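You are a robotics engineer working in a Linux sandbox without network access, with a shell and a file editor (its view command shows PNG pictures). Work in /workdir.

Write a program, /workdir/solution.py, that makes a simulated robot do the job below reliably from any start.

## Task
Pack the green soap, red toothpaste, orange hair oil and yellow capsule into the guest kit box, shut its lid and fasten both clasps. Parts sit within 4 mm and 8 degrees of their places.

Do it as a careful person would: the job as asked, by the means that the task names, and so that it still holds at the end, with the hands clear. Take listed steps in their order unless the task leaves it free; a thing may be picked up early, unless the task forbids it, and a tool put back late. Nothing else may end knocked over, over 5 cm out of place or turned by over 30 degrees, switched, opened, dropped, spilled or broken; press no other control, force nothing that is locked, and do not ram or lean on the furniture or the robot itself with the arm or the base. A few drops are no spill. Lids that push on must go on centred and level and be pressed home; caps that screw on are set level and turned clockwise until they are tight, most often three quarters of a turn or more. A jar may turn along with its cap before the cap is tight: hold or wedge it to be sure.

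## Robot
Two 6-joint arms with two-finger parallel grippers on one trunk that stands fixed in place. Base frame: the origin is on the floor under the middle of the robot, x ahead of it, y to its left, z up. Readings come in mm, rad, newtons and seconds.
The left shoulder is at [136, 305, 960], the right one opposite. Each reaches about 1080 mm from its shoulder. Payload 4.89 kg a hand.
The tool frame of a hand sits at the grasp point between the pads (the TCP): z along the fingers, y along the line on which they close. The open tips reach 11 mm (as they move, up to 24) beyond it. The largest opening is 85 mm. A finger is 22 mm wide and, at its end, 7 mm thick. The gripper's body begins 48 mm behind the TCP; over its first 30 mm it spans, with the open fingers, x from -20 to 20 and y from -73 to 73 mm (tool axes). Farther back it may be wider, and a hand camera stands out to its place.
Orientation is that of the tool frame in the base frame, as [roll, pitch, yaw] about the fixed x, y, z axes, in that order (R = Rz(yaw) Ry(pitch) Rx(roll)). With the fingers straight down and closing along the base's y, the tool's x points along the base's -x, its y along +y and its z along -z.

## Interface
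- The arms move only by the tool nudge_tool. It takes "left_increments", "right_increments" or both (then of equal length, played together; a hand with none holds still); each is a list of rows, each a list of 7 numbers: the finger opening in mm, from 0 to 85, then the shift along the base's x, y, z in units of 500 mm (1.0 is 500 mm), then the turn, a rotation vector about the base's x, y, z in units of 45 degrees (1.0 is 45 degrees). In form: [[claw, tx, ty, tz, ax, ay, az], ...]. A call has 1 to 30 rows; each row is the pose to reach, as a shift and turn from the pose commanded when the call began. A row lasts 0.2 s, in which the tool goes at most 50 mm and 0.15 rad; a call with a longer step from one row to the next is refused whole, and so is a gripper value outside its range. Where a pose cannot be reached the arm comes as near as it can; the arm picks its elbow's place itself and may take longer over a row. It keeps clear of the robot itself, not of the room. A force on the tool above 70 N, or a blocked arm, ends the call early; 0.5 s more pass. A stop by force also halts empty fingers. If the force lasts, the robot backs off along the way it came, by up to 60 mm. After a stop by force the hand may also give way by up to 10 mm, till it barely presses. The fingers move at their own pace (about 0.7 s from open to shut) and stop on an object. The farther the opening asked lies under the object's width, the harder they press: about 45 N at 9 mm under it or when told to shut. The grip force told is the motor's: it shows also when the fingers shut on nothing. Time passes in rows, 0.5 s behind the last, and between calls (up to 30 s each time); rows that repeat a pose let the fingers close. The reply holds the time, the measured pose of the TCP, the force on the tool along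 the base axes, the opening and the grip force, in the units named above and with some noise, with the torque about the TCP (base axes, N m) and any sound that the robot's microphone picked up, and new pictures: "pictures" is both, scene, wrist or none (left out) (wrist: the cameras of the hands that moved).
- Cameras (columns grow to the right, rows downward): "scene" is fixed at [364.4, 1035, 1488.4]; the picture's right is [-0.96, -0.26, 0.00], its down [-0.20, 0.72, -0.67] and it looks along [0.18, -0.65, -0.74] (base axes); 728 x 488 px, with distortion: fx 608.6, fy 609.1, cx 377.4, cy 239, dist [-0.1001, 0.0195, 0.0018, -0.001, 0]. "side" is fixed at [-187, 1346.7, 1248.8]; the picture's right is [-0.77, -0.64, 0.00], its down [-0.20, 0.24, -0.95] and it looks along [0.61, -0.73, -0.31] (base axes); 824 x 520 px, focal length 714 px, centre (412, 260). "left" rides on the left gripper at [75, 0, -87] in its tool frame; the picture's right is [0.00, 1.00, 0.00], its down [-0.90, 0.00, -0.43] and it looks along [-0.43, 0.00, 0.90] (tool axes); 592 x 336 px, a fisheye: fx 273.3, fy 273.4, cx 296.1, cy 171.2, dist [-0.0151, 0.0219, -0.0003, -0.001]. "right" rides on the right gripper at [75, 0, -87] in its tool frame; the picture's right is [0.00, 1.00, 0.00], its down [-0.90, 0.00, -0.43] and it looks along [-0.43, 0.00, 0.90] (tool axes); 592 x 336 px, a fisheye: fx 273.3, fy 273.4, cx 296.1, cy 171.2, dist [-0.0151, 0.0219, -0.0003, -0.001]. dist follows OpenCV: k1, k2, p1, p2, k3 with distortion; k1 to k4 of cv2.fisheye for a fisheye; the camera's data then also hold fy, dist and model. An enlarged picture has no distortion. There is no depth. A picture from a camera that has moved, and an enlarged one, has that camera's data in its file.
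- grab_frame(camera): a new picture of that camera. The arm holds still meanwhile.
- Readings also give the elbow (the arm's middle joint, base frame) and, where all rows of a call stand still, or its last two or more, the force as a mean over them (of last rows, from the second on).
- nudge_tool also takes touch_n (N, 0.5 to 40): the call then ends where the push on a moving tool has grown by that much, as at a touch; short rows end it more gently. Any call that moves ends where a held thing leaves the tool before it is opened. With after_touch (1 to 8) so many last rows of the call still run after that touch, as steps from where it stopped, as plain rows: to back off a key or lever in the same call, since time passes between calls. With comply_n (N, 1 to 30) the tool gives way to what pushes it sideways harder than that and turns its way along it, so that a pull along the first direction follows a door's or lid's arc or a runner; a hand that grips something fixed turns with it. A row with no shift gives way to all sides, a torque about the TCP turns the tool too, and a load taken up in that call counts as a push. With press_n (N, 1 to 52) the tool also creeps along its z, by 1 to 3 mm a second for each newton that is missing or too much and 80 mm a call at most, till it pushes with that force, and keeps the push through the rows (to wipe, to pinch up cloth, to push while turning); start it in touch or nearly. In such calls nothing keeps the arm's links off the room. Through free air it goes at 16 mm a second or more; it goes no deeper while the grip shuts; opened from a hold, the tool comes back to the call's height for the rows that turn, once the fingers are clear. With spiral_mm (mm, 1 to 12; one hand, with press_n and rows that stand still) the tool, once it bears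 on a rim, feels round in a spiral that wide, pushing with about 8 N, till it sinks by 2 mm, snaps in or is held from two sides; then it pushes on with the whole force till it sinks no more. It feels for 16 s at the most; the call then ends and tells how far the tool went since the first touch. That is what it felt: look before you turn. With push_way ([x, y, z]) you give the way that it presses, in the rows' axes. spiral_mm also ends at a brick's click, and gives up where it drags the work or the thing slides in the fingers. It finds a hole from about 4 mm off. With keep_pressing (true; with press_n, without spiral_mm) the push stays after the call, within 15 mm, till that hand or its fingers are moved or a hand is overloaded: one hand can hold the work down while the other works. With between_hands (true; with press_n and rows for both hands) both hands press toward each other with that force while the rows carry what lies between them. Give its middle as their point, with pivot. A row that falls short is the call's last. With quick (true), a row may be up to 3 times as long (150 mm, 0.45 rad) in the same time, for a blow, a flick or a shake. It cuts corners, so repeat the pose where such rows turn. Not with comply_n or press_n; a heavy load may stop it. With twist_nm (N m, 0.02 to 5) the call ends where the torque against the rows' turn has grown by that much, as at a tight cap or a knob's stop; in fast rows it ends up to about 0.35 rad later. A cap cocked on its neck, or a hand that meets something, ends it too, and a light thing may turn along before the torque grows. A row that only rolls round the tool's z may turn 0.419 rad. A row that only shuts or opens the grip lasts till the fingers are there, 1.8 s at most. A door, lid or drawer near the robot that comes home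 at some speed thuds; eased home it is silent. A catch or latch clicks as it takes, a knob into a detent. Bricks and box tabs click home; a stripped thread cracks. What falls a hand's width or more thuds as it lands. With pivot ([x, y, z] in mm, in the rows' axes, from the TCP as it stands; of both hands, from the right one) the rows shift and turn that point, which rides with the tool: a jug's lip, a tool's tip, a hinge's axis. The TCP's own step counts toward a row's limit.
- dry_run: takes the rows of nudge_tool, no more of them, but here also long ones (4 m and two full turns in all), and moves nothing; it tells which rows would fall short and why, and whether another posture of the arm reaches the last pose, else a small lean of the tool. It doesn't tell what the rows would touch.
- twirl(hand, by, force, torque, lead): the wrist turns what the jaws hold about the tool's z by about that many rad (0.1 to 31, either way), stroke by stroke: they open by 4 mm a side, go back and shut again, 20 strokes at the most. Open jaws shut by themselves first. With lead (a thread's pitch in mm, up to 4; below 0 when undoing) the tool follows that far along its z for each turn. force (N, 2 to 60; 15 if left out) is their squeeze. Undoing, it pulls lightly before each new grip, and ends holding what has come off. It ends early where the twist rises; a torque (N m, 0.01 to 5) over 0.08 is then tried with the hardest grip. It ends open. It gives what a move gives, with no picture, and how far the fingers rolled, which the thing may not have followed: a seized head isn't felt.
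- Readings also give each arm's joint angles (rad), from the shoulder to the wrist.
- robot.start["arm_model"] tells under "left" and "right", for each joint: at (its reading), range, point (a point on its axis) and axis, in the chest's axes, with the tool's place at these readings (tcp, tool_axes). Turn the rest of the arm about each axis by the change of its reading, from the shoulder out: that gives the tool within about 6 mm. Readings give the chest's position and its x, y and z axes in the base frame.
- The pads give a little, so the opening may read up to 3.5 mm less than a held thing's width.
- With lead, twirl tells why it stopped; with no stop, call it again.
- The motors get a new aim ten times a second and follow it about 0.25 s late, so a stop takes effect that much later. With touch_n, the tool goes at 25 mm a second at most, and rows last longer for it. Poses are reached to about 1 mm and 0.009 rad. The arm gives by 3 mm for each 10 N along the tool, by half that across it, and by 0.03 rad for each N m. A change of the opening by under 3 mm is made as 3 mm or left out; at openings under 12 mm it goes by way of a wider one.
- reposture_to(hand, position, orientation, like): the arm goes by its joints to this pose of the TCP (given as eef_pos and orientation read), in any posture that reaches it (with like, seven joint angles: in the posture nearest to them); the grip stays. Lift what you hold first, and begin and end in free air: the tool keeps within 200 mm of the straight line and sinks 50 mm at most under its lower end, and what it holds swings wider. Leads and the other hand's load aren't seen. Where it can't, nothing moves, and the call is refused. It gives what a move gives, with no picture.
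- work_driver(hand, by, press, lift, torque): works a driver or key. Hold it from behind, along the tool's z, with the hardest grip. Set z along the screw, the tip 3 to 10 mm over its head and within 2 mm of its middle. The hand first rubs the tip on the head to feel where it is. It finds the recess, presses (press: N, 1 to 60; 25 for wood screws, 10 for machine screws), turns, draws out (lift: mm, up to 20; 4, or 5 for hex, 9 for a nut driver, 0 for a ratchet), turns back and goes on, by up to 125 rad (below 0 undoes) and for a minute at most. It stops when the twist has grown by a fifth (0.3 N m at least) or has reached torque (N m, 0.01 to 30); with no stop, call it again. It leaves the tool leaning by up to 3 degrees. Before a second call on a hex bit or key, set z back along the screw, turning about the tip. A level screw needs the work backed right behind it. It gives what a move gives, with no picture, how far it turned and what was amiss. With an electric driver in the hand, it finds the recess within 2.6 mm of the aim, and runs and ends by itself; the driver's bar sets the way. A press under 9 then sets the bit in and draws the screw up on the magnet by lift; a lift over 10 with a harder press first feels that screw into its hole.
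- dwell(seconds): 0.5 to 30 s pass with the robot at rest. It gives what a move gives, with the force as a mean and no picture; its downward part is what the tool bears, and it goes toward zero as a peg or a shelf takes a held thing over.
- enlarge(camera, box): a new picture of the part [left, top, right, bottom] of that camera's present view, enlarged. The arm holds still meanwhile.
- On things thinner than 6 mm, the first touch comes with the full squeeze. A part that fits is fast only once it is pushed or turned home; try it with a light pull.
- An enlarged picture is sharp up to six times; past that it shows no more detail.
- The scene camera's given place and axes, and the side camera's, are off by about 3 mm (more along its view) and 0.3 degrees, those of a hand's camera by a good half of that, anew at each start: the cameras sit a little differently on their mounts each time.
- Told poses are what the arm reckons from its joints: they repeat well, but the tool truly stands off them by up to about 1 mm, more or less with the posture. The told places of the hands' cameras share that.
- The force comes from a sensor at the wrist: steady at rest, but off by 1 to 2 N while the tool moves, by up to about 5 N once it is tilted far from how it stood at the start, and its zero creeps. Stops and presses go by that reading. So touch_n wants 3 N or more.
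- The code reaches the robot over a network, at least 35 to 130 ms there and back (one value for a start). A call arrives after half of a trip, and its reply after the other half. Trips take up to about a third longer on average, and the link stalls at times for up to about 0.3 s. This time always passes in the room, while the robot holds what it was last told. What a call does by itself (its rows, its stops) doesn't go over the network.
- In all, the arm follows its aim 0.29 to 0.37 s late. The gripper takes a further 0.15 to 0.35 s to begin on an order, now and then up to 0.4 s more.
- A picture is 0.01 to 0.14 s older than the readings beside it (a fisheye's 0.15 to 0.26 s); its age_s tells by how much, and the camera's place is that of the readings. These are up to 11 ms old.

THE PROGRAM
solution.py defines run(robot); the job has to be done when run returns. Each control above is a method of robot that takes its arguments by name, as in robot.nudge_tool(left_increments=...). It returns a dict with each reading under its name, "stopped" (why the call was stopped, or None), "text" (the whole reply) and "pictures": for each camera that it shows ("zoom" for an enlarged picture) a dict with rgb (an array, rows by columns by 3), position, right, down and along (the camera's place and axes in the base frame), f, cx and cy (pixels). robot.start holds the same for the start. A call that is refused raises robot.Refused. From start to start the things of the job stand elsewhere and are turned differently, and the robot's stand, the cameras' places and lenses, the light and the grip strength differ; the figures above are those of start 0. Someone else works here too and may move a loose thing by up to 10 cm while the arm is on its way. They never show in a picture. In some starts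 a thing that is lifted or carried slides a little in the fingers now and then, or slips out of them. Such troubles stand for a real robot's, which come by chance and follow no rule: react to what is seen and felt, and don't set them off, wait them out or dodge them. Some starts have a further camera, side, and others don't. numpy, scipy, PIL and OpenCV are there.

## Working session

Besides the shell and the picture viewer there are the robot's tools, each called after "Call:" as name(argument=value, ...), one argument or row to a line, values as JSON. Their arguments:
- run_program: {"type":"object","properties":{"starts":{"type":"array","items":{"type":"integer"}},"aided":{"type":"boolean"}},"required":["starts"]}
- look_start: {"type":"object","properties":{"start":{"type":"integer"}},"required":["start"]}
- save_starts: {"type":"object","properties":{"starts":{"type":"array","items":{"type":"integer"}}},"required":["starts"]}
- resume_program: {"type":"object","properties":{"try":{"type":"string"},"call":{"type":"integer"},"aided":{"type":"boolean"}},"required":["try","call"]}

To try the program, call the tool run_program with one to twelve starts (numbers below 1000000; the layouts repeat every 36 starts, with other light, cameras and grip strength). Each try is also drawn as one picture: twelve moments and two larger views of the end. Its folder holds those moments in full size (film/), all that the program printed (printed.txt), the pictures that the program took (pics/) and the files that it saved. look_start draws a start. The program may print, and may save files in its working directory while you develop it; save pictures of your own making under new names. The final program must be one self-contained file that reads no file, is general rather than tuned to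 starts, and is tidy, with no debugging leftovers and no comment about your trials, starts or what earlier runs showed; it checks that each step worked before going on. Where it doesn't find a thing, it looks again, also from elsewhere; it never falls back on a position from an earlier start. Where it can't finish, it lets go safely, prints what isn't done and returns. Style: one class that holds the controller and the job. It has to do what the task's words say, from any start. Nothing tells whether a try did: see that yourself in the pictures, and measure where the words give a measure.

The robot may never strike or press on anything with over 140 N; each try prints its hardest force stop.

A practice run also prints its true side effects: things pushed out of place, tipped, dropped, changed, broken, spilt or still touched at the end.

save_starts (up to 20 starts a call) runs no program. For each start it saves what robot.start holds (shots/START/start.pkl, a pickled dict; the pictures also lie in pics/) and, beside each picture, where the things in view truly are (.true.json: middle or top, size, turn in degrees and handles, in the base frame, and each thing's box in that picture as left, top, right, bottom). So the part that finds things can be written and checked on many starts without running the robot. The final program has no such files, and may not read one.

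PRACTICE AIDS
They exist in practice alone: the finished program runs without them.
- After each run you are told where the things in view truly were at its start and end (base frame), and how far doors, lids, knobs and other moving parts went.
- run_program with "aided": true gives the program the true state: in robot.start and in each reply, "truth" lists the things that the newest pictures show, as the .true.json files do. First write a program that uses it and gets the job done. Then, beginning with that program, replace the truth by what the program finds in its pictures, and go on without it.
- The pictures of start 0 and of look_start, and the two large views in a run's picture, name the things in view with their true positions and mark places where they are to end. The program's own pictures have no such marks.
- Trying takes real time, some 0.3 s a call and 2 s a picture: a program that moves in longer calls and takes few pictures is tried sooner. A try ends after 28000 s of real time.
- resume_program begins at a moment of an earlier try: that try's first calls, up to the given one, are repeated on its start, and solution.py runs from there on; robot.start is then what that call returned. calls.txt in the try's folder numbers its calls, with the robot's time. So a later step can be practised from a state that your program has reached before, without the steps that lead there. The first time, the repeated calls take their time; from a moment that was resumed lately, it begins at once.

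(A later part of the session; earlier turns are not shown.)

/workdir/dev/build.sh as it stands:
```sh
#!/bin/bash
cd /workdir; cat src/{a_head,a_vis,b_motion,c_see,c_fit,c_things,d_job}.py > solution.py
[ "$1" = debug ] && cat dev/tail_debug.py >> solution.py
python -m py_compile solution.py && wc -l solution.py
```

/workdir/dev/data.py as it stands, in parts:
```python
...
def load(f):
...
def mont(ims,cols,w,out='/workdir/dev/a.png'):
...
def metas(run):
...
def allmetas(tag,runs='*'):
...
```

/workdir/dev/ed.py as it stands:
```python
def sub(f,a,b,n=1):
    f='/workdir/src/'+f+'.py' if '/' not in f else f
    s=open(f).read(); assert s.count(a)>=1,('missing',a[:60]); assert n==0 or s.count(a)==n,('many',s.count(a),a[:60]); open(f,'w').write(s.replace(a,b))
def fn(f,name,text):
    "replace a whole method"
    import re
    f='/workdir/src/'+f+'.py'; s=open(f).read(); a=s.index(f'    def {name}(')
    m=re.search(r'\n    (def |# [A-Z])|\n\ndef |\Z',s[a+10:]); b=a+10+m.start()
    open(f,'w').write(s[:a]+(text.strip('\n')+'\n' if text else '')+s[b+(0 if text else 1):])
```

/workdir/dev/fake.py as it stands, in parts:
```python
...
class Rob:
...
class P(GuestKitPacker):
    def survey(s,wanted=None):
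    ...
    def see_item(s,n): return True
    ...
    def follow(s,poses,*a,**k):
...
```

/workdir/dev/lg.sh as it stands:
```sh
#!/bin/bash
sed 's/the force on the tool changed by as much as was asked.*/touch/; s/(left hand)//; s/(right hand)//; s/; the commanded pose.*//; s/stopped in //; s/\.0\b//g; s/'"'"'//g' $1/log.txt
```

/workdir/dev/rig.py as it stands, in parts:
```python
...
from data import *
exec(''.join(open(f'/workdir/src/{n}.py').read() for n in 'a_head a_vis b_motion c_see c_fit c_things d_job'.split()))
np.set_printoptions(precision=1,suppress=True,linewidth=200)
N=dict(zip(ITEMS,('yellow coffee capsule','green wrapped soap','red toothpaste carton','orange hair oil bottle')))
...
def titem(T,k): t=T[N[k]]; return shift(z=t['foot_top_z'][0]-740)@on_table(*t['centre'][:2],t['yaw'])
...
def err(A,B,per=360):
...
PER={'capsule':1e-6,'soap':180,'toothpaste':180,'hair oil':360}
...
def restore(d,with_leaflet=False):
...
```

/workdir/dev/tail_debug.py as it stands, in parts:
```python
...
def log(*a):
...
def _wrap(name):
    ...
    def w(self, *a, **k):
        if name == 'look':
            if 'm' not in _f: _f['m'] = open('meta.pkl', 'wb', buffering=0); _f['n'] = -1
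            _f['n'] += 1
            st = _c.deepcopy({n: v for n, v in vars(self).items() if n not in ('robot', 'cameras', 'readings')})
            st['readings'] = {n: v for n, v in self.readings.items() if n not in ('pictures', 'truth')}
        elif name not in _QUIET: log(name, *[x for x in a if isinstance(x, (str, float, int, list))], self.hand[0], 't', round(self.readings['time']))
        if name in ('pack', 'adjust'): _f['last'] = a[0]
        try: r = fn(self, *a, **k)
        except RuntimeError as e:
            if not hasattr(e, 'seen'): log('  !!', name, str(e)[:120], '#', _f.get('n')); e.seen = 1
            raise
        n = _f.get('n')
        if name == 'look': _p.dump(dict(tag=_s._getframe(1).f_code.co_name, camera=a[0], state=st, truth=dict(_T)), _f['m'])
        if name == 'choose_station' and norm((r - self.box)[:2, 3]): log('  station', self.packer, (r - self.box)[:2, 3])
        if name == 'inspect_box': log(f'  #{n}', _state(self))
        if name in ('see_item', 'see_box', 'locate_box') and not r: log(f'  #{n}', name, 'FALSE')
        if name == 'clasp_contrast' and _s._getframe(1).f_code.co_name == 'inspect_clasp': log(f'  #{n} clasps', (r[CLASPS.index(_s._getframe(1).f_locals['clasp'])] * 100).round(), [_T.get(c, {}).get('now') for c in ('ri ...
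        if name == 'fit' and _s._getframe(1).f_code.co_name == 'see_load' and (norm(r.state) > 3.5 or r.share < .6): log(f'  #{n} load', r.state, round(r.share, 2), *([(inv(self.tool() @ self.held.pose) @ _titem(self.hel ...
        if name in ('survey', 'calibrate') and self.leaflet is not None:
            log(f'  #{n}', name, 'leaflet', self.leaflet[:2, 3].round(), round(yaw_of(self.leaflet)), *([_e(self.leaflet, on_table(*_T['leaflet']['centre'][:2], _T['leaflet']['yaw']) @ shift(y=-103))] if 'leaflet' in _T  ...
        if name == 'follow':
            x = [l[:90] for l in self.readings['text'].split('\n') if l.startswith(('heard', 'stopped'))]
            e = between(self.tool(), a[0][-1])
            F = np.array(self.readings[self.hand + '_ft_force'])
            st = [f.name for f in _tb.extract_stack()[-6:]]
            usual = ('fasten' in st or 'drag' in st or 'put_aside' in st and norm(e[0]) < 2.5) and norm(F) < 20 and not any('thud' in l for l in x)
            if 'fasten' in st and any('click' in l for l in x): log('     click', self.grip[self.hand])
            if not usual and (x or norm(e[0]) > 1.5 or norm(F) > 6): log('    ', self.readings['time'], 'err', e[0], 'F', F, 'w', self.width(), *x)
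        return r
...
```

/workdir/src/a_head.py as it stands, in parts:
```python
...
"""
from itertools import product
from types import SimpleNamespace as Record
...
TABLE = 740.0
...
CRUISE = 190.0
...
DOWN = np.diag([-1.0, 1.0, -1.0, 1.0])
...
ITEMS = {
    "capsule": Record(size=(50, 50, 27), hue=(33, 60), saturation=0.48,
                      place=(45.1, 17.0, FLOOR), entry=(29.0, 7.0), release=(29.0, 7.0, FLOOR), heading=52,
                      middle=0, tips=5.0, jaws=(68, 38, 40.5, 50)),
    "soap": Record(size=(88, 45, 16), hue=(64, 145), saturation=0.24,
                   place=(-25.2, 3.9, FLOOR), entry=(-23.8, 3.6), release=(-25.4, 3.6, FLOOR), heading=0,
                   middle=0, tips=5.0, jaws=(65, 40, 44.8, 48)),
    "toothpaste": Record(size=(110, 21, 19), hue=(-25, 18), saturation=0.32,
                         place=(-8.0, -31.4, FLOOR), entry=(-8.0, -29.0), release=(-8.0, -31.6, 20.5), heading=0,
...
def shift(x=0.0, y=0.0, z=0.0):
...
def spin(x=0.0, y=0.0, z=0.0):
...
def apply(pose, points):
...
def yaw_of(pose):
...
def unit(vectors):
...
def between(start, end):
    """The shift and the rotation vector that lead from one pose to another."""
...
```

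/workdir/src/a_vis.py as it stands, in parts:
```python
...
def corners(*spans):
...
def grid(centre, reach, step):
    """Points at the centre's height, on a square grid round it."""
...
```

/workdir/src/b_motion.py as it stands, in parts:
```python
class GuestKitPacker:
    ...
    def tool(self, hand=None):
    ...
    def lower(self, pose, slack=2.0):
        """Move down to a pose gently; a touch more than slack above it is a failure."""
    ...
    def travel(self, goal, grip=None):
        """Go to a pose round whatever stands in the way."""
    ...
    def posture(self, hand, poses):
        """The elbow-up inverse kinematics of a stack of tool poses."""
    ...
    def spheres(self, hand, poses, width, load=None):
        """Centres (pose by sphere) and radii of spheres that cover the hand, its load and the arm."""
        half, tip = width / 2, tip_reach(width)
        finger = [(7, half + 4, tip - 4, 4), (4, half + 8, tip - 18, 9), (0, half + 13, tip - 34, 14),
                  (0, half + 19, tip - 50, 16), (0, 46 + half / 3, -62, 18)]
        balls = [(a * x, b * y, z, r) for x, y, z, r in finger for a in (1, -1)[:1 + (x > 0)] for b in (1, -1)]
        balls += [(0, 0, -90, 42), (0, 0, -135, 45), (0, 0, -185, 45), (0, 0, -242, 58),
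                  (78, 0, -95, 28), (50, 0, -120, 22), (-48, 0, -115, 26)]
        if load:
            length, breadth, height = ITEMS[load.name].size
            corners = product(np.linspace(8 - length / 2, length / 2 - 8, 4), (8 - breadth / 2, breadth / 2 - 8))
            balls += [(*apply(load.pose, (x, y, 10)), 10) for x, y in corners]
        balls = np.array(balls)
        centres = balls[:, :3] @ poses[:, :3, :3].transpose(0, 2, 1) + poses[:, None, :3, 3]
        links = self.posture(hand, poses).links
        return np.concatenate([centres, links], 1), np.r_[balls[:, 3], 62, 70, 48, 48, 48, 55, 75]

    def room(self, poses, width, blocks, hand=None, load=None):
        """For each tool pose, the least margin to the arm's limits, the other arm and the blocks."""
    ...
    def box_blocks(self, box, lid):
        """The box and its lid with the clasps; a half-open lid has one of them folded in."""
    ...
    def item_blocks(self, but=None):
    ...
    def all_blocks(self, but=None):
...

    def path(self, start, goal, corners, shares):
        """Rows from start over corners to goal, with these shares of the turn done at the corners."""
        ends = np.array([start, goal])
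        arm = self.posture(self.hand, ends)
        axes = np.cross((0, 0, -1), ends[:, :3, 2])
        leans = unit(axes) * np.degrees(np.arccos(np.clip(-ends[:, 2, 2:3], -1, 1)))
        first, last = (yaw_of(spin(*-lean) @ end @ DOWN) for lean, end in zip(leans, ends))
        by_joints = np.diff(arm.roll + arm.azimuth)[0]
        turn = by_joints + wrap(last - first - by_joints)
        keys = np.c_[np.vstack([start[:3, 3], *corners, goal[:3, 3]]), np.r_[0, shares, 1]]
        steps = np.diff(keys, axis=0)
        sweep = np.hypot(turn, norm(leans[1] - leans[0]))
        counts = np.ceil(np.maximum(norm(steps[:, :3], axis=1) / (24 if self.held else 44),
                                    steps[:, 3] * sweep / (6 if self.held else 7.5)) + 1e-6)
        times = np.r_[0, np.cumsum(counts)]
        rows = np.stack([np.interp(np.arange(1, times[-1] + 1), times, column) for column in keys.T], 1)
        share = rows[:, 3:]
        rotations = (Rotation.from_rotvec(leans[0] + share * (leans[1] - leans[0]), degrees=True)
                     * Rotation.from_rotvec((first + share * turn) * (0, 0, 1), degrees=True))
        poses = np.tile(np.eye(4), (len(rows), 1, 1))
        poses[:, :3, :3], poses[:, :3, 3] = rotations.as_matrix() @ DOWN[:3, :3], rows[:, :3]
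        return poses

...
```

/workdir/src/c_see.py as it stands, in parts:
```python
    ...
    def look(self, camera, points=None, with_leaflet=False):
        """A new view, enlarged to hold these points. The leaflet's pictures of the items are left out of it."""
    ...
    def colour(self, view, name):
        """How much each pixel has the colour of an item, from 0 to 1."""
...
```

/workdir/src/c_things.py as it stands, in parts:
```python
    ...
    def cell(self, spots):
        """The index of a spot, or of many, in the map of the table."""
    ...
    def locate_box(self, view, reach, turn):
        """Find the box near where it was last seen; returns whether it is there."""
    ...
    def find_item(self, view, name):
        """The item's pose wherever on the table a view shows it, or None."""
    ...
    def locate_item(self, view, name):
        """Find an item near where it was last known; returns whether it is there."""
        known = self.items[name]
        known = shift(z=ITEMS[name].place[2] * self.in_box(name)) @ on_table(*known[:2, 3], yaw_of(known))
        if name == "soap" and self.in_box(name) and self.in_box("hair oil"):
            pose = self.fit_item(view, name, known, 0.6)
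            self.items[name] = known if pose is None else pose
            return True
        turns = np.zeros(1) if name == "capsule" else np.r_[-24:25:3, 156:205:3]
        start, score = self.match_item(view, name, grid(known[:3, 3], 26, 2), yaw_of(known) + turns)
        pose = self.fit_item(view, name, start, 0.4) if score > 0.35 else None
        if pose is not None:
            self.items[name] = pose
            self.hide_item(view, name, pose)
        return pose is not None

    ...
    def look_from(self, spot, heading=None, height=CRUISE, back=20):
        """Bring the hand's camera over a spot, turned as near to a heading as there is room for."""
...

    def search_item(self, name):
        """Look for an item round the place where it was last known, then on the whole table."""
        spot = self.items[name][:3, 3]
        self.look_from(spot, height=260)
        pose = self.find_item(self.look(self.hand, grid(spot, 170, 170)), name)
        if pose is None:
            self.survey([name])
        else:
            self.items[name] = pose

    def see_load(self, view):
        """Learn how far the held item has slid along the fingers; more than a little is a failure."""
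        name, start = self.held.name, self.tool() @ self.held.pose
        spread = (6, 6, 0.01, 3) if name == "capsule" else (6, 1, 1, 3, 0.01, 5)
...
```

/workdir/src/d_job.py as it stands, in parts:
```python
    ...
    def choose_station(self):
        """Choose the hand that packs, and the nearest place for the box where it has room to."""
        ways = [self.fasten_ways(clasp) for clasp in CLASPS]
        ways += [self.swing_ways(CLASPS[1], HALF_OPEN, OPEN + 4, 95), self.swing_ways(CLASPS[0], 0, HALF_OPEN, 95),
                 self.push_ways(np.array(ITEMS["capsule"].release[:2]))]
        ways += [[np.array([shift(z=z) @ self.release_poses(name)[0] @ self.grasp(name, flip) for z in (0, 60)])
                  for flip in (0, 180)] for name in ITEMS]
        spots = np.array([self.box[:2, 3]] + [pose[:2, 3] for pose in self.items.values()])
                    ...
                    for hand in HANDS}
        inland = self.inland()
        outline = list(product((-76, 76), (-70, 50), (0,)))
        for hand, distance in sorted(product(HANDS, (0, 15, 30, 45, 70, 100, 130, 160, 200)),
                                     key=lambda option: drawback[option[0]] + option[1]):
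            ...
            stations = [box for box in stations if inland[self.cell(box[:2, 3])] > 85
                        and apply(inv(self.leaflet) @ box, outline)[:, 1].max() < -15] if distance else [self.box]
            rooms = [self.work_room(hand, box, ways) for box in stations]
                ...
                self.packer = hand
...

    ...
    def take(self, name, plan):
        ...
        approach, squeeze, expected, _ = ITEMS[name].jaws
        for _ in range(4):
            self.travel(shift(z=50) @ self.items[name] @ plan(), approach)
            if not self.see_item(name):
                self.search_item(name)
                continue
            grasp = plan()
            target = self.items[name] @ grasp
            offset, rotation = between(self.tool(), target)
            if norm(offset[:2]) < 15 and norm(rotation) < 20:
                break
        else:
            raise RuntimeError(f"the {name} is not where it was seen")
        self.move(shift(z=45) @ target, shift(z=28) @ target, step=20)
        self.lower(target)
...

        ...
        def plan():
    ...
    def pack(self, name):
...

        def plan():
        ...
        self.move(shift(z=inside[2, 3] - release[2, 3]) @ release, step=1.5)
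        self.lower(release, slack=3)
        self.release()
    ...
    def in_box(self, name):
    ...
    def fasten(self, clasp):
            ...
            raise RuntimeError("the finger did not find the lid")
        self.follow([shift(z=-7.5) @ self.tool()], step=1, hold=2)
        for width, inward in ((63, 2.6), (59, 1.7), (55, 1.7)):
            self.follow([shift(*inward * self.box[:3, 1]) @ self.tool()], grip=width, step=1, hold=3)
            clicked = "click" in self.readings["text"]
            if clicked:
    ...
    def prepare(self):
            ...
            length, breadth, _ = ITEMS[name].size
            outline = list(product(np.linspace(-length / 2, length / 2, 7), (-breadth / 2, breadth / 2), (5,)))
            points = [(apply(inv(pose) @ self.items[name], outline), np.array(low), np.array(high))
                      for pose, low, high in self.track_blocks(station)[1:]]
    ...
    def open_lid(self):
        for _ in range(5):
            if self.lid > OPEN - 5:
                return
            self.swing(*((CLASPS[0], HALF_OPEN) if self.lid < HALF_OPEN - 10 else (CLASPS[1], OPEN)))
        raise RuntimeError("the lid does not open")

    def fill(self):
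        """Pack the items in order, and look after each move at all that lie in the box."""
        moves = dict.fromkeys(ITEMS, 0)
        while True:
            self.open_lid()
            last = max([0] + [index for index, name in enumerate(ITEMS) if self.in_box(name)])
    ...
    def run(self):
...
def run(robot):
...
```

View /workdir/dev/a.png

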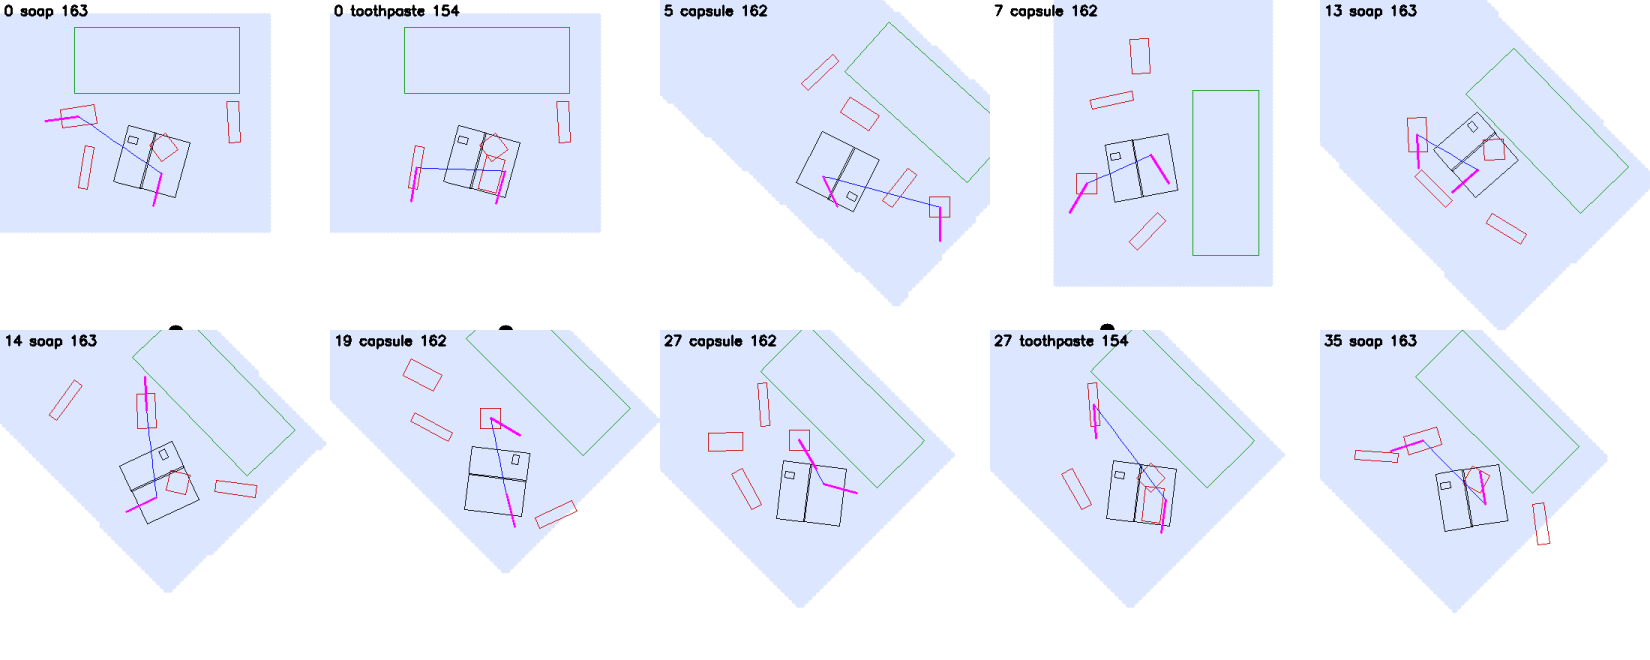

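```bash
cd /workdir && python - <<'E'
import sys; sys.path.insert(0,'dev')
from ed import *
fn('b_motion','route','''
    def plans(self, start, goal):
        """Ways from one pose to another as (bends, shares), the shortest first; a load stays low over bare table."""
        a, b = start[:3, 3], goal[:3, 3]
        middle = (a + b) / 2 if self.box is None else self.box[:3, 3]
        ring = [middle[:2] + radius * spin(z=angle)[:2, 0]
                for radius in (110, 160, 210, 270) for angle in range(0, 360, 30)]
        detours = [[]] + [[spot] for spot in ring]
        detours += [pair for pair in permutations(ring[:36] if self.held else ring[24:36], 2)
                    if 100 < norm(pair[0] - pair[1]) < 260]
        risk = np.zeros(self.table_map.shape)
        if self.held:
            blocks = self.box_blocks(self.box, self.lid) + self.item_blocks(self.held.name)
            risk = np.maximum(0, 3 - self.inland(blocks) / 14)
        level = max(a[2], b[2])
        plans = []
        for height in {level, level + 15, max(level, TABLE + CRUISE), max(level, TABLE + 320)}:
            raised = np.array([shift(z=height - pose[2, 3]) @ pose for pose in (start, goal)])
            excess = self.posture(self.hand, raised).span - 805
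            drawn_in = np.clip(1.4 * excess, 0, height - np.array([a[2], b[2]]))
            ends = raised[:, :2, 3] + drawn_in[:, None] * unit(self.shoulder[self.hand][:2] - raised[:, :2, 3])
            for detour in detours:
                bends = np.array([(*spot, height) for spot in [ends[0], *detour, ends[1]]])
                lengths = norm(np.diff(np.vstack([a, bends, b]), axis=0), axis=1) + 1
                cost = lengths.sum() + lengths[1:-1] @ risk[self.cell(np.linspace(bends[:-1], bends[1:], 16))].mean(1)
                cost += 15 * (height - level) * bool(self.held)
                even = np.r_[0, np.cumsum(lengths[1:-1])] / np.cumsum(lengths[1:-1])[-1]
                plans.append((cost, bends, even))
                if detour:
                    plans += [(cost + 30, bends, np.ceil(even)), (cost + 30, bends, np.floor(even))]
        return [plan[1:] for plan in sorted(plans, key=lambda plan: plan[0])]

    def route(self, goal, grip):
        """The rows of the first clear way to a pose."""
        start = self.tool()
        blocks = self.all_blocks(self.held and self.held.name)
        width = max(grip, self.width())
        at_ends = self.room([start, goal], width, blocks, load=self.held)
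        best, most = None, -np.inf
        for bends, shares in self.plans(start, goal):
            poses = self.path(start, goal, bends, shares)
            away = norm(poses[:, None, :3, 3] - np.array([start, goal])[:, :3, 3], axis=2)
            wanted = np.minimum(6, (at_ends - 2 + 0.04 * away).min(1))
            spare = (self.room(poses, width, blocks, load=self.held) - wanted).min()
            if spare > most:
                best, most = poses, spare
            if spare >= 0:
                break
        if most < -6:
            raise RuntimeError("there is no clear way for the hand")
        return best
''')
sub('b_motion','''    def path(self, start, goal, corners, shares):
        """Rows from start over corners to goal, with these shares of the turn done at the corners."""''','''    def path(self, start, goal, bends, shares):
        """Rows from start over bends to goal, with these shares of the turn done at the bends."""''')
sub('b_motion','*corners, goal','*bends, goal')
sub('b_motion','''            corners = product(np.linspace(8 - length / 2, length / 2 - 8, 4), (8 - breadth / 2, breadth / 2 - 8))
            balls += [(*apply(load.pose, (x, y, 10)), 10) for x, y in corners]''','''            spots = corners(np.linspace(8 - length / 2, length / 2 - 8, 4), (8 - breadth / 2, breadth / 2 - 8), (10,))
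            balls += [(*spot, 10) for spot in apply(load.pose, spots)]''')
sub('a_head','from itertools import product','from itertools import permutations, product')
fn('c_things','inland','''
    def inland(self, blocks=()):
        """For each cell of the map, its distance from the table's edge and from these blocks."""
        bare = self.table_map.astype(np.uint8)
        for pose, low, high in blocks:
            rows, columns = self.cell(apply(pose, corners(*zip(low, high))))
            cv2.fillConvexPoly(bare, cv2.convexHull(np.int32(np.c_[columns, rows])), 0)
        return 10 * ndimage.distance_transform_edt(bare)
''')
sub('d_job','''        outline = list(product((-76, 76), (-70, 50), (0,)))
''','''        footprint = corners((-76, 76), (-70, 50), (0,))
''')
sub('d_job','@ box, outline)','@ box, footprint)')
sub('d_job','''            outline = list(product(np.linspace(-length / 2, length / 2, 7), (-breadth / 2, breadth / 2), (5,)))
            points = [(apply(inv(pose) @ self.items[name], outline)''','''            sides = corners(np.linspace(-length / 2, length / 2, 7), (-breadth / 2, breadth / 2), (5,))
            points = [(apply(inv(pose) @ self.items[name], sides)''')
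E
python dev/fake.py $(seq 0 17) > /tmp/a.txt & python dev/fake.py $(seq 18 35) > /tmp/b.txt; wait; cat /tmp/a.txt /tmp/b.txt
```

```text
0 l rel toothpaste/l 50, HIGH soap 57 | 231s way 1775 cpu 3 
1 l rel hair oil/l 125, slide [-11.  10.], HIGH capsule 57 | 268s way 1887 cpu 5 
2 l  | 227s way 1464 cpu 3 
3 l HIGH toothpaste 57 | 223s way 1584 cpu 3 
4 l  | 235s way 1586 cpu 3 
5 l rel soap/l 90, rel toothpaste/l 25, HIGH hair oil 57 | 266s way 1929 cpu 5 
6 r rel capsule/r 200, rel soap/r 56, rel hair oil/r 50, slide [160.   0.], capsule over soap, slide [-160.    0.] | 308s way 2079 cpu 7 
7 r rel capsule/r 25, rel hair oil/r 25, HIGH capsule 57, capsule over toothpaste | 279s way 1734 cpu 6 
8 l slide [-23.  19.], slide [ 23. -19.] | 248s way 1428 cpu 4 
9 l  | 227s way 1244 cpu 3 
10 l rel soap/l 35, HIGH soap 57, soap over toothpaste | 248s way 1692 cpu 6 
11 r slide [ 8. 44.], slide [ -8. -44.] | 256s way 1286 cpu 4 
12 l rel soap/l 50, rel toothpaste/l 106 | 252s way 1874 cpu 4 
13 l rel soap/l 50, HIGH soap 163 | 237s way 1439 cpu 12 
14 l rel hair oil/l 125 | 239s way 1925 cpu 2 
15 l rel soap/l 50, rel hair oil/l 75, slide [-34.  29.], soap over toothpaste, slide [ 34. -29.] | 284s way 1748 cpu 3 
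16 l rel capsule/l 35 | 243s way 1556 cpu 2 
17 l rel soap/l 103, slide [-35.  61.], slide [ 35. -61.] | 279s way 1648 cpu 2 
18 r  | 222s way 1355 cpu 3 
19 l rel capsule/l 25, capsule over toothpaste, soap over toothpaste | 244s way 1791 cpu 6 
20 l slide [-11.  10.] | 234s way 1438 cpu 3 
21 l rel capsule/l 25, rel toothpaste/l 90 | 271s way 1717 cpu 4 
22 l rel soap/l 215, HIGH soap 57, toothpaste over hair oil | 250s way 2322 cpu 6 
23 l rel toothpaste/l 56 | 244s way 1708 cpu 3 
24 l rel soap/l 75, rel hair oil/l 177, capsule over hair oil | 253s way 1731 cpu 4 
25 l  | 227s way 1683 cpu 3 
26 l  | 240s way 1218 cpu 3 
27 l rel capsule/l 90, HIGH soap 57, HIGH toothpaste 57 | 246s way 1973 cpu 5 
28 l rel capsule/l 125, rel soap/l 0 | 257s way 1689 cpu 4 
29 l capsule over toothpaste, capsule over hair oil | 246s way 1653 cpu 4 
30 l rel soap/l 71, HIGH soap 57, soap over toothpaste | 241s way 1758 cpu 5 
31 r rel capsule/r 35, slide [15. 26.], slide [-15. -26.] | 270s way 1163 cpu 5 
32 l rel hair oil/l 25, slide [-23.  19.], slide [ 23. -19.] | 284s way 1438 cpu 4 
33 l  | 234s way 1458 cpu 2 
34 l  | 218s way 1385 cpu 2 
35 l rel capsule/l 56 | 249s way 1511 cpu 2 
```

```bash
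cd /workdir && cat > /tmp/f3.py <<'E'
import sys; sys.argv=sys.argv[:1]+['0']
src=open('/workdir/dev/fake.py').read().split("for k in map(int,args)")[0]
sys.path.insert(0,'/workdir/dev'); exec(src)
class Q(P):
    def route(s,goal,grip):
        r=super().route(goal,grip)
        if s.held and r[:,2,3].max()>860:
            start=s.tool(); B=s.all_blocks(s.held.name); w=s.width(); ends=s.room([start,goal],w,B,load=s.held); print(ends, apply(inv(s.box),start[:3,3]), s.posture(s.hand,np.array([start,goal])).roll, yaw_of(inv(s.box)@start), yaw_of(inv(s.box)@goal))
            res=[]
            for b,sh in s.plans(start,goal):
                if b[0,2]>830: continue
                poses=s.path(start,goal,b,sh); away=norm(poses[:,None,:3,3]-np.array([start,goal])[:,:3,3],axis=2)
                sp=s.room(poses,w,B,load=s.held)-np.minimum(6,(ends-2+.04*away).min(1)); i=sp.argmin()
                res.append((sp.min(),apply(inv(s.box),b)[1:-1,:2].round().tolist(),sh,apply(inv(s.box),poses[i,:3,3]),[round(s.room(poses[i:i+1],w,[x],load=s.held)[0]) for x in B]))
            for x in sorted(res,key=lambda x:-x[0])[:6]: print(x)
        return r
r=Rob(13); p=Q(r); p.ev=[]; p.way=0; p.run()
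E
python /tmp/f3.py
```

```text
[7.7 9.5] [-82.9 180.5  69. ] [  2.1 -37. ] -129.00000000000003 -180.0
(np.float64(-1.2930402711848359), [[-68.0, 199.0], [-206.0, 40.0]], array([0., 1., 1., 1.]), array([-83.7, 180.9,  84. ]), [65, 65, 65, 65, 65, 5, 65, 65, 65, 65])
(np.float64(-3.28835628005805), [[-158.0, 138.0], [-206.0, 40.0]], array([0., 0., 0., 1.]), array([-120.7,  159.2,   84. ]), [107, 107, 107, 107, 88, 3, 98, 107, 41, 107])
(np.float64(-3.28835628005805), [[-158.0, 138.0], [-157.0, 31.0]], array([0., 0., 0., 1.]), array([-120.7,  159.2,   84. ]), [107, 107, 107, 107, 88, 3, 98, 107, 41, 107])
(np.float64(-3.28835628005805), [[-158.0, 138.0], [-104.0, -36.0]], array([0., 0., 0., 1.]), array([-120.7,  159.2,   84. ]), [107, 107, 107, 107, 88, 3, 98, 107, 41, 107])
(np.float64(-3.28835628005805), [[-158.0, 138.0], [-199.0, -68.0]], array([0., 0., 0., 1.]), array([-120.7,  159.2,   84. ]), [107, 107, 107, 107, 88, 3, 98, 107, 41, 107])
(np.float64(-3.28835628005805), [[-158.0, 138.0], [-72.0, -83.0]], array([0., 0., 0., 1.]), array([-120.7,  159.2,   84. ]), [107, 107, 107, 107, 88, 3, 98, 107, 41, 107])
The guest kit is packed and fastened.
```

```bash
cd /workdir && python - <<'E'
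import sys; sys.path.insert(0,'dev')
from ed import *
sub('b_motion','ring[:36] if self.held','ring if self.held')
sub('b_motion','cost += 15 * (height','cost += 25 * (height')
E
(python dev/fake.py -j 1 > /tmp/a.txt & python dev/fake.py -j 2 > /tmp/b.txt; wait); grep -hE 'HIGH [a-z ]* [0-9]{3}|:|OPEN' /tmp/a.txt /tmp/b.txt; grep -c HIGH /tmp/a.txt /tmp/b.txt; python dev/fake.py 13
```

```text
/tmp/a.txt:1
/tmp/b.txt:0
13 l rel soap/l 50 | 238s way 1566 cpu 5 
```

```bash
cd /workdir && cat > dev/t14.py <<'E'
from rig import *
ims=[]
for a in sys.argv[2:]:
  run,ks=a.split('#'); M=metas(run)
  for k in ks.split(','):
    d=M[int(k)]; P,v=restore(d); ims+= [d['pic']['rgb'],(P.colour(v,sys.argv[1])*255).astype(np.uint8),(v.saturation*255).astype(np.uint8)]
mont(ims,3,520)
E
cd dev; python t14.py toothpaste '017_start110#34,35'
```

```text
(no output)
```

View /workdir/dev/a.png

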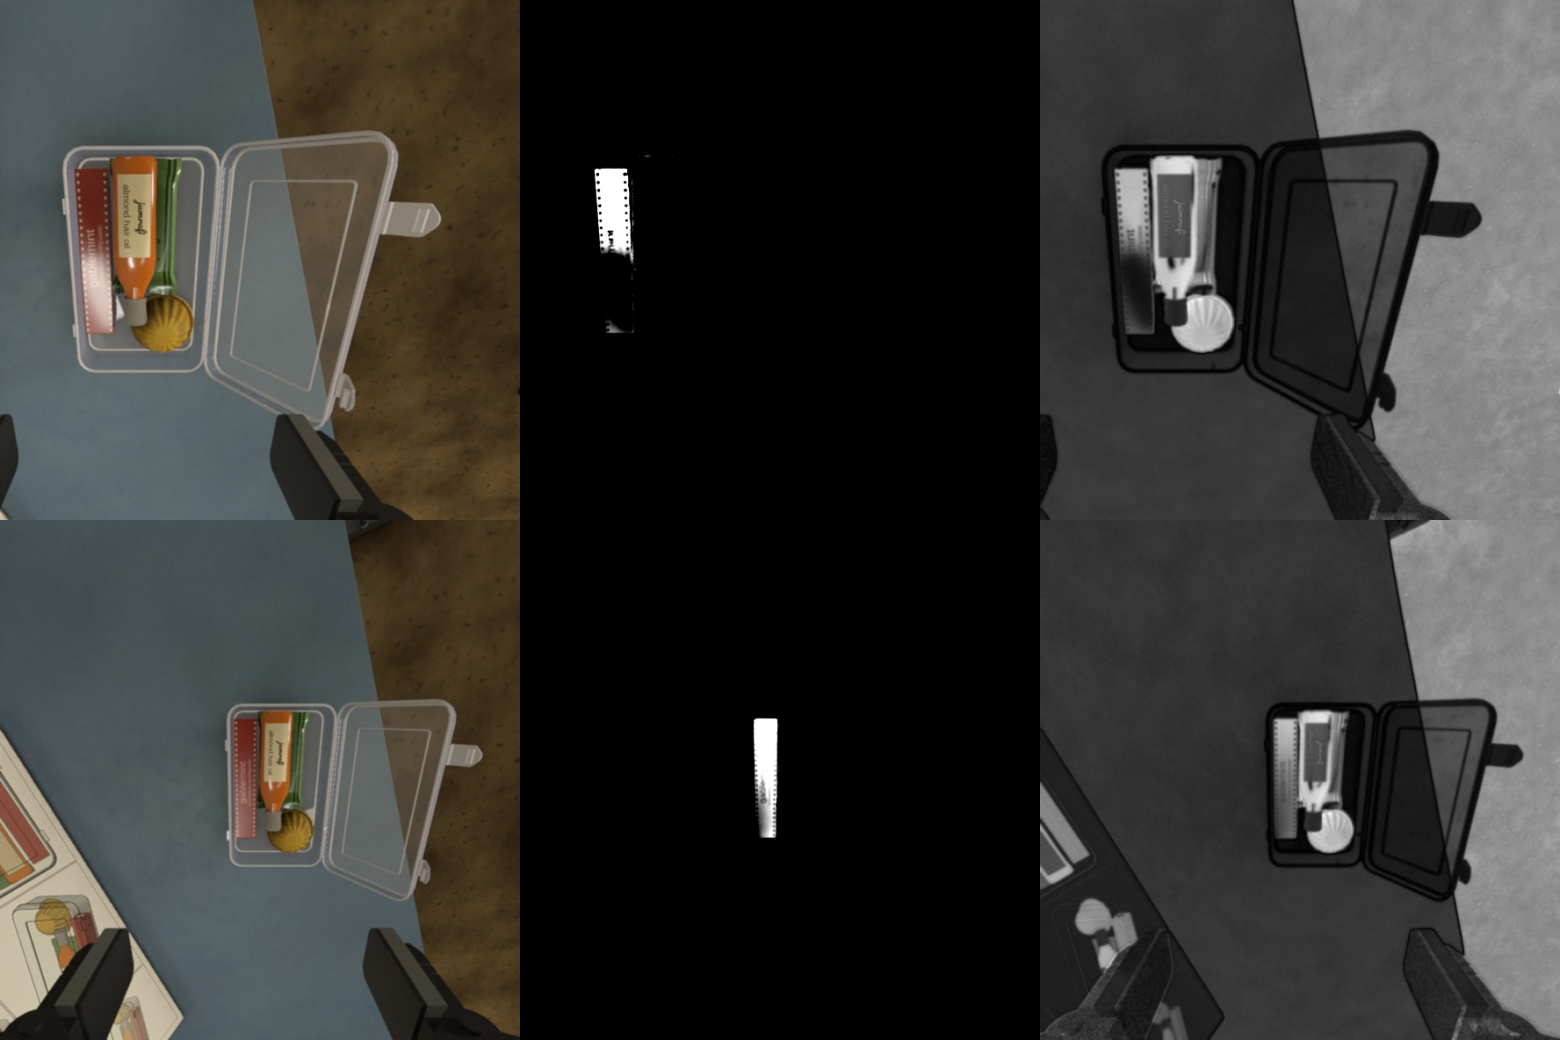

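```bash
cd /workdir && python - <<'E'
import sys; sys.path.insert(0,'dev')
from ed import *
sub('d_job','''        for _ in range(4):
            self.travel(shift(z=50) @ self.items[name] @ plan(), approach)
            if not self.see_item(name):
                self.search_item(name)
                continue
            grasp = plan()
            target = self.items[name] @ grasp
            offset, rotation = between(self.tool(), target)
            if norm(offset[:2]) < 15 and norm(rotation) < 20:
                break
        else:
            raise RuntimeError(f"the {name} is not where it was seen")
''','''        for _ in range(5):
            known, grasp = self.items[name], plan()
            self.travel(shift(z=50) @ known @ grasp, approach)
            if not self.see_item(name):
                self.search_item(name)
            elif norm(between(known, self.items[name])) < 5:
                break
        else:
            raise RuntimeError(f"the {name} is not where it was seen")
        target = self.items[name] @ grasp
''')
sub('d_job','self.lower(release, slack=3)','self.lower(release, slack=5)')
sub('c_things','''        turns = np.zeros(1) if name == "capsule" else np.r_[-24:25:3, 156:205:3]
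''','''        turns = {"capsule": np.zeros(1), "hair oil": np.r_[-24:25:3, 156:205:3]}.get(name, np.r_[-24:25:3])
''')
fn('c_things','search_item','''
    def search_item(self, name):
        """Look for an item from another side, round the place where it was last known, then on the whole table."""
        spot = self.items[name][:3, 3]
        self.look_from(spot, yaw_of(self.tool() @ DOWN) + 120, 250)
        view = self.look(self.hand, grid(spot, 165, 165))
        pose = self.find_item(view, name)
        if pose is None:
            self.survey([name])
        else:
            self.items[name] = pose
            self.locate_item(view, name)
''')
E
cat > dev/t15.py <<'E'
"locate_item replay over stored views: t15.py RUNGLOB name thresholds..."
from rig import *
name=sys.argv[2]; res={}
for tag in ('see_item','view_box'):
  for d in allmetas(tag,sys.argv[1]):
    st=d['state']; T=d['truth']
    if N[name] not in T or name not in st['items']: continue
    P,v=restore(d)
    if tag=='see_item' and norm((P.tool()-P.items[name])[:2,3])>35: continue
    if tag=='view_box' and not (P.in_box(name) and P.lid>100): continue
    if tag=='view_box':
        P.locate_box(v,28,9)
        for n in reversed(ITEMS):
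            if n==name: break
            if P.in_box(n): P.locate_item(v,n)
    k=P.items[name]; free=v.free.copy()
    for s in map(float,sys.argv[3:]):
        ITEMS[name].saturation=s; P.items[name]=k; v.free=free.copy(); ok=P.locate_item(v,name)
        e=err(P.items[name],titem(T,name),PER[name]) if ok else np.full(3,np.nan); res.setdefault((tag,s),[]).append(e)
        if not norm(e)<2.2: print(d['file'],tag,s,e)
for k,e in res.items(): e=np.array(e); print(k,len(e),'fail',np.isnan(e[:,0]).sum(),'rms',np.sqrt(np.nanmean(e**2,0)).round(2).tolist(),'max',np.nanmax(abs(e),0))
E
cd dev; python t15.py '01[67]*' toothpaste .32 .24 .18 .14
```

```text
017_start110#34 view_box 0.32 [nan nan nan]
('see_item', 0.32) 27 fail 0 rms [0.66, 0.39, 0.33] max [2.1 0.9 0.6]
('see_item', 0.24) 27 fail 0 rms [0.58, 0.4, 0.35] max [1.1 0.9 0.7]
('see_item', 0.18) 27 fail 0 rms [0.64, 0.41, 0.36] max [1.2 0.9 0.7]
('see_item', 0.14) 27 fail 0 rms [0.68, 0.42, 0.37] max [1.2 0.9 0.7]
('view_box', 0.32) 26 fail 1 rms [0.5, 0.66, 0.58] max [1.1 1.4 1.4]
('view_box', 0.24) 26 fail 0 rms [0.53, 0.65, 0.46] max [1.1 1.4 0.8]
('view_box', 0.18) 26 fail 0 rms [0.6, 0.68, 0.4] max [1.1 1.5 0.6]
('view_box', 0.14) 26 fail 0 rms [0.71, 0.7, 0.39] max [1.3 1.5 0.7]
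```

```bash
cd /workdir && dev/lg.sh runs/017_start108 | cut -c1-200 | tail -22; grep -n . runs/017_start108/calls.txt | tail -32 | cut -c1-220
```

```text
review l t 231
survey [hair oil] l t 231
  #27 survey leaflet [724. 527.] -91 [2.5 0.3 0.3]
  #28 box [505.3 448.1] -16 lid 123.5 (E[-0.3  0.6  0. ] lid 125.2)
pack hair oil l t 238
     257.3 err [ 0.3  0.2 -2.8] F [ 0.  -1.1  0. ] w 27.3 row 2 : touch
     258.4 err [ 0.1  0.2 -2.8] F [ 0.1 -0.8  0.5] w 27.3 row 1 : touch
     259.8 err [ 0.1  0.3 -2.7] F [ 0.2 -0.8  0.7] w 27.3 row 2 : touch
  #31 box [505.  448.2] -16 lid 124 (E[-0.4 -0.4 -0. ] lid 125.3) h[-0.2 -1.   0.   0.4](T[-0.1 -1.5  0.5] tilt 0)
swing -42 65 l t 266
  #33 box [503.5 446.8] -16 lid 67 (E[ 0.3 -0.6 -0.2] lid 67.2)
swing 42 0 l t 288
  #35 box [503.3 446.5] -16 lid 0 (E[-0.2 -0.  -0. ] lid -0)
fasten 42 l t 307
     click 55
fasten -42 l t 332
  #37 see_box FALSE
  #38 box [505.4 450.6] -16 lid 0 (E[-0.1  0.1  0.5] lid -0)
     click 55
  #40 box [508.7 457.2] -15 lid 0 (E[ 0.4 -0.1 -0.2] lid -0)
  #41 clasps [-2. -2. -1.] [-0, -0]
  #42 clasps [-2. -2.  1.] [-0, -0]
166:166 316.2 s nudge_tool
167:167 318.9 s nudge_tool
168:168 320.3 s nudge_tool
169:169 323.1 s nudge_tool
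170:170 325.4 s nudge_tool
171:171 327.2 s nudge_tool
172:172 328.9 s nudge_tool
173:173 330.6 s nudge_tool
174:174 332.2 s nudge_tool
175:175 334.1 s nudge_tool
176:176 334.3 s enlarge
177:177 336.8 s nudge_tool
178:178 336.9 s enlarge
179:179 339.9 s nudge_tool
180:180 340.1 s enlarge
181:181 341.3 s nudge_tool
182:182 343.6 s nudge_tool
183:183 346.6 s nudge_tool
184:184 347.9 s nudge_tool
185:185 350.7 s nudge_tool
186:186 353.1 s nudge_tool
187:187 354.9 s nudge_tool
188:188 356.4 s nudge_tool
189:189 358.2 s nudge_tool
190:190 359.8 s nudge_tool
191:191 362.0 s nudge_tool
192:192 362.2 s enlarge
193:193 364.4 s nudge_tool
194:194 364.6 s enlarge
195:195 366.4 s nudge_tool
196:196 366.6 s enlarge
197:197 369.9 s nudge_tool
```

```bash
cd /workdir && python - <<'E'
import sys; sys.path.insert(0,'dev')
from ed import *
sub('a_head','saturation=0.32','saturation=0.24')
sub('d_job','''        self.follow([shift(z=-7.5) @ self.tool()], step=1, hold=2)
        for width, inward in ((63, 2.6), (59, 1.7), (55, 1.7)):
            self.follow([shift(*inward * self.box[:3, 1]) @ self.tool()], grip=width, step=1, hold=3)
''','''        for depth, width, inward in ((8.5, 63, 2.6), (3, 59, 1.7), (3, 55, 1.7)):
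            self.follow([shift(z=-depth) @ self.tool()], step=1, hold=2)
            self.follow([shift(*inward * self.box[:3, 1]) @ self.tool()], grip=width, step=1, hold=3)
''')
sub('dev/tail_debug.py',"log('     click', self.grip[self.hand])","log('     click', self.grip[self.hand], round(norm(F)))")
E
dev/build.sh debug
```

```text
1487 solution.py
```

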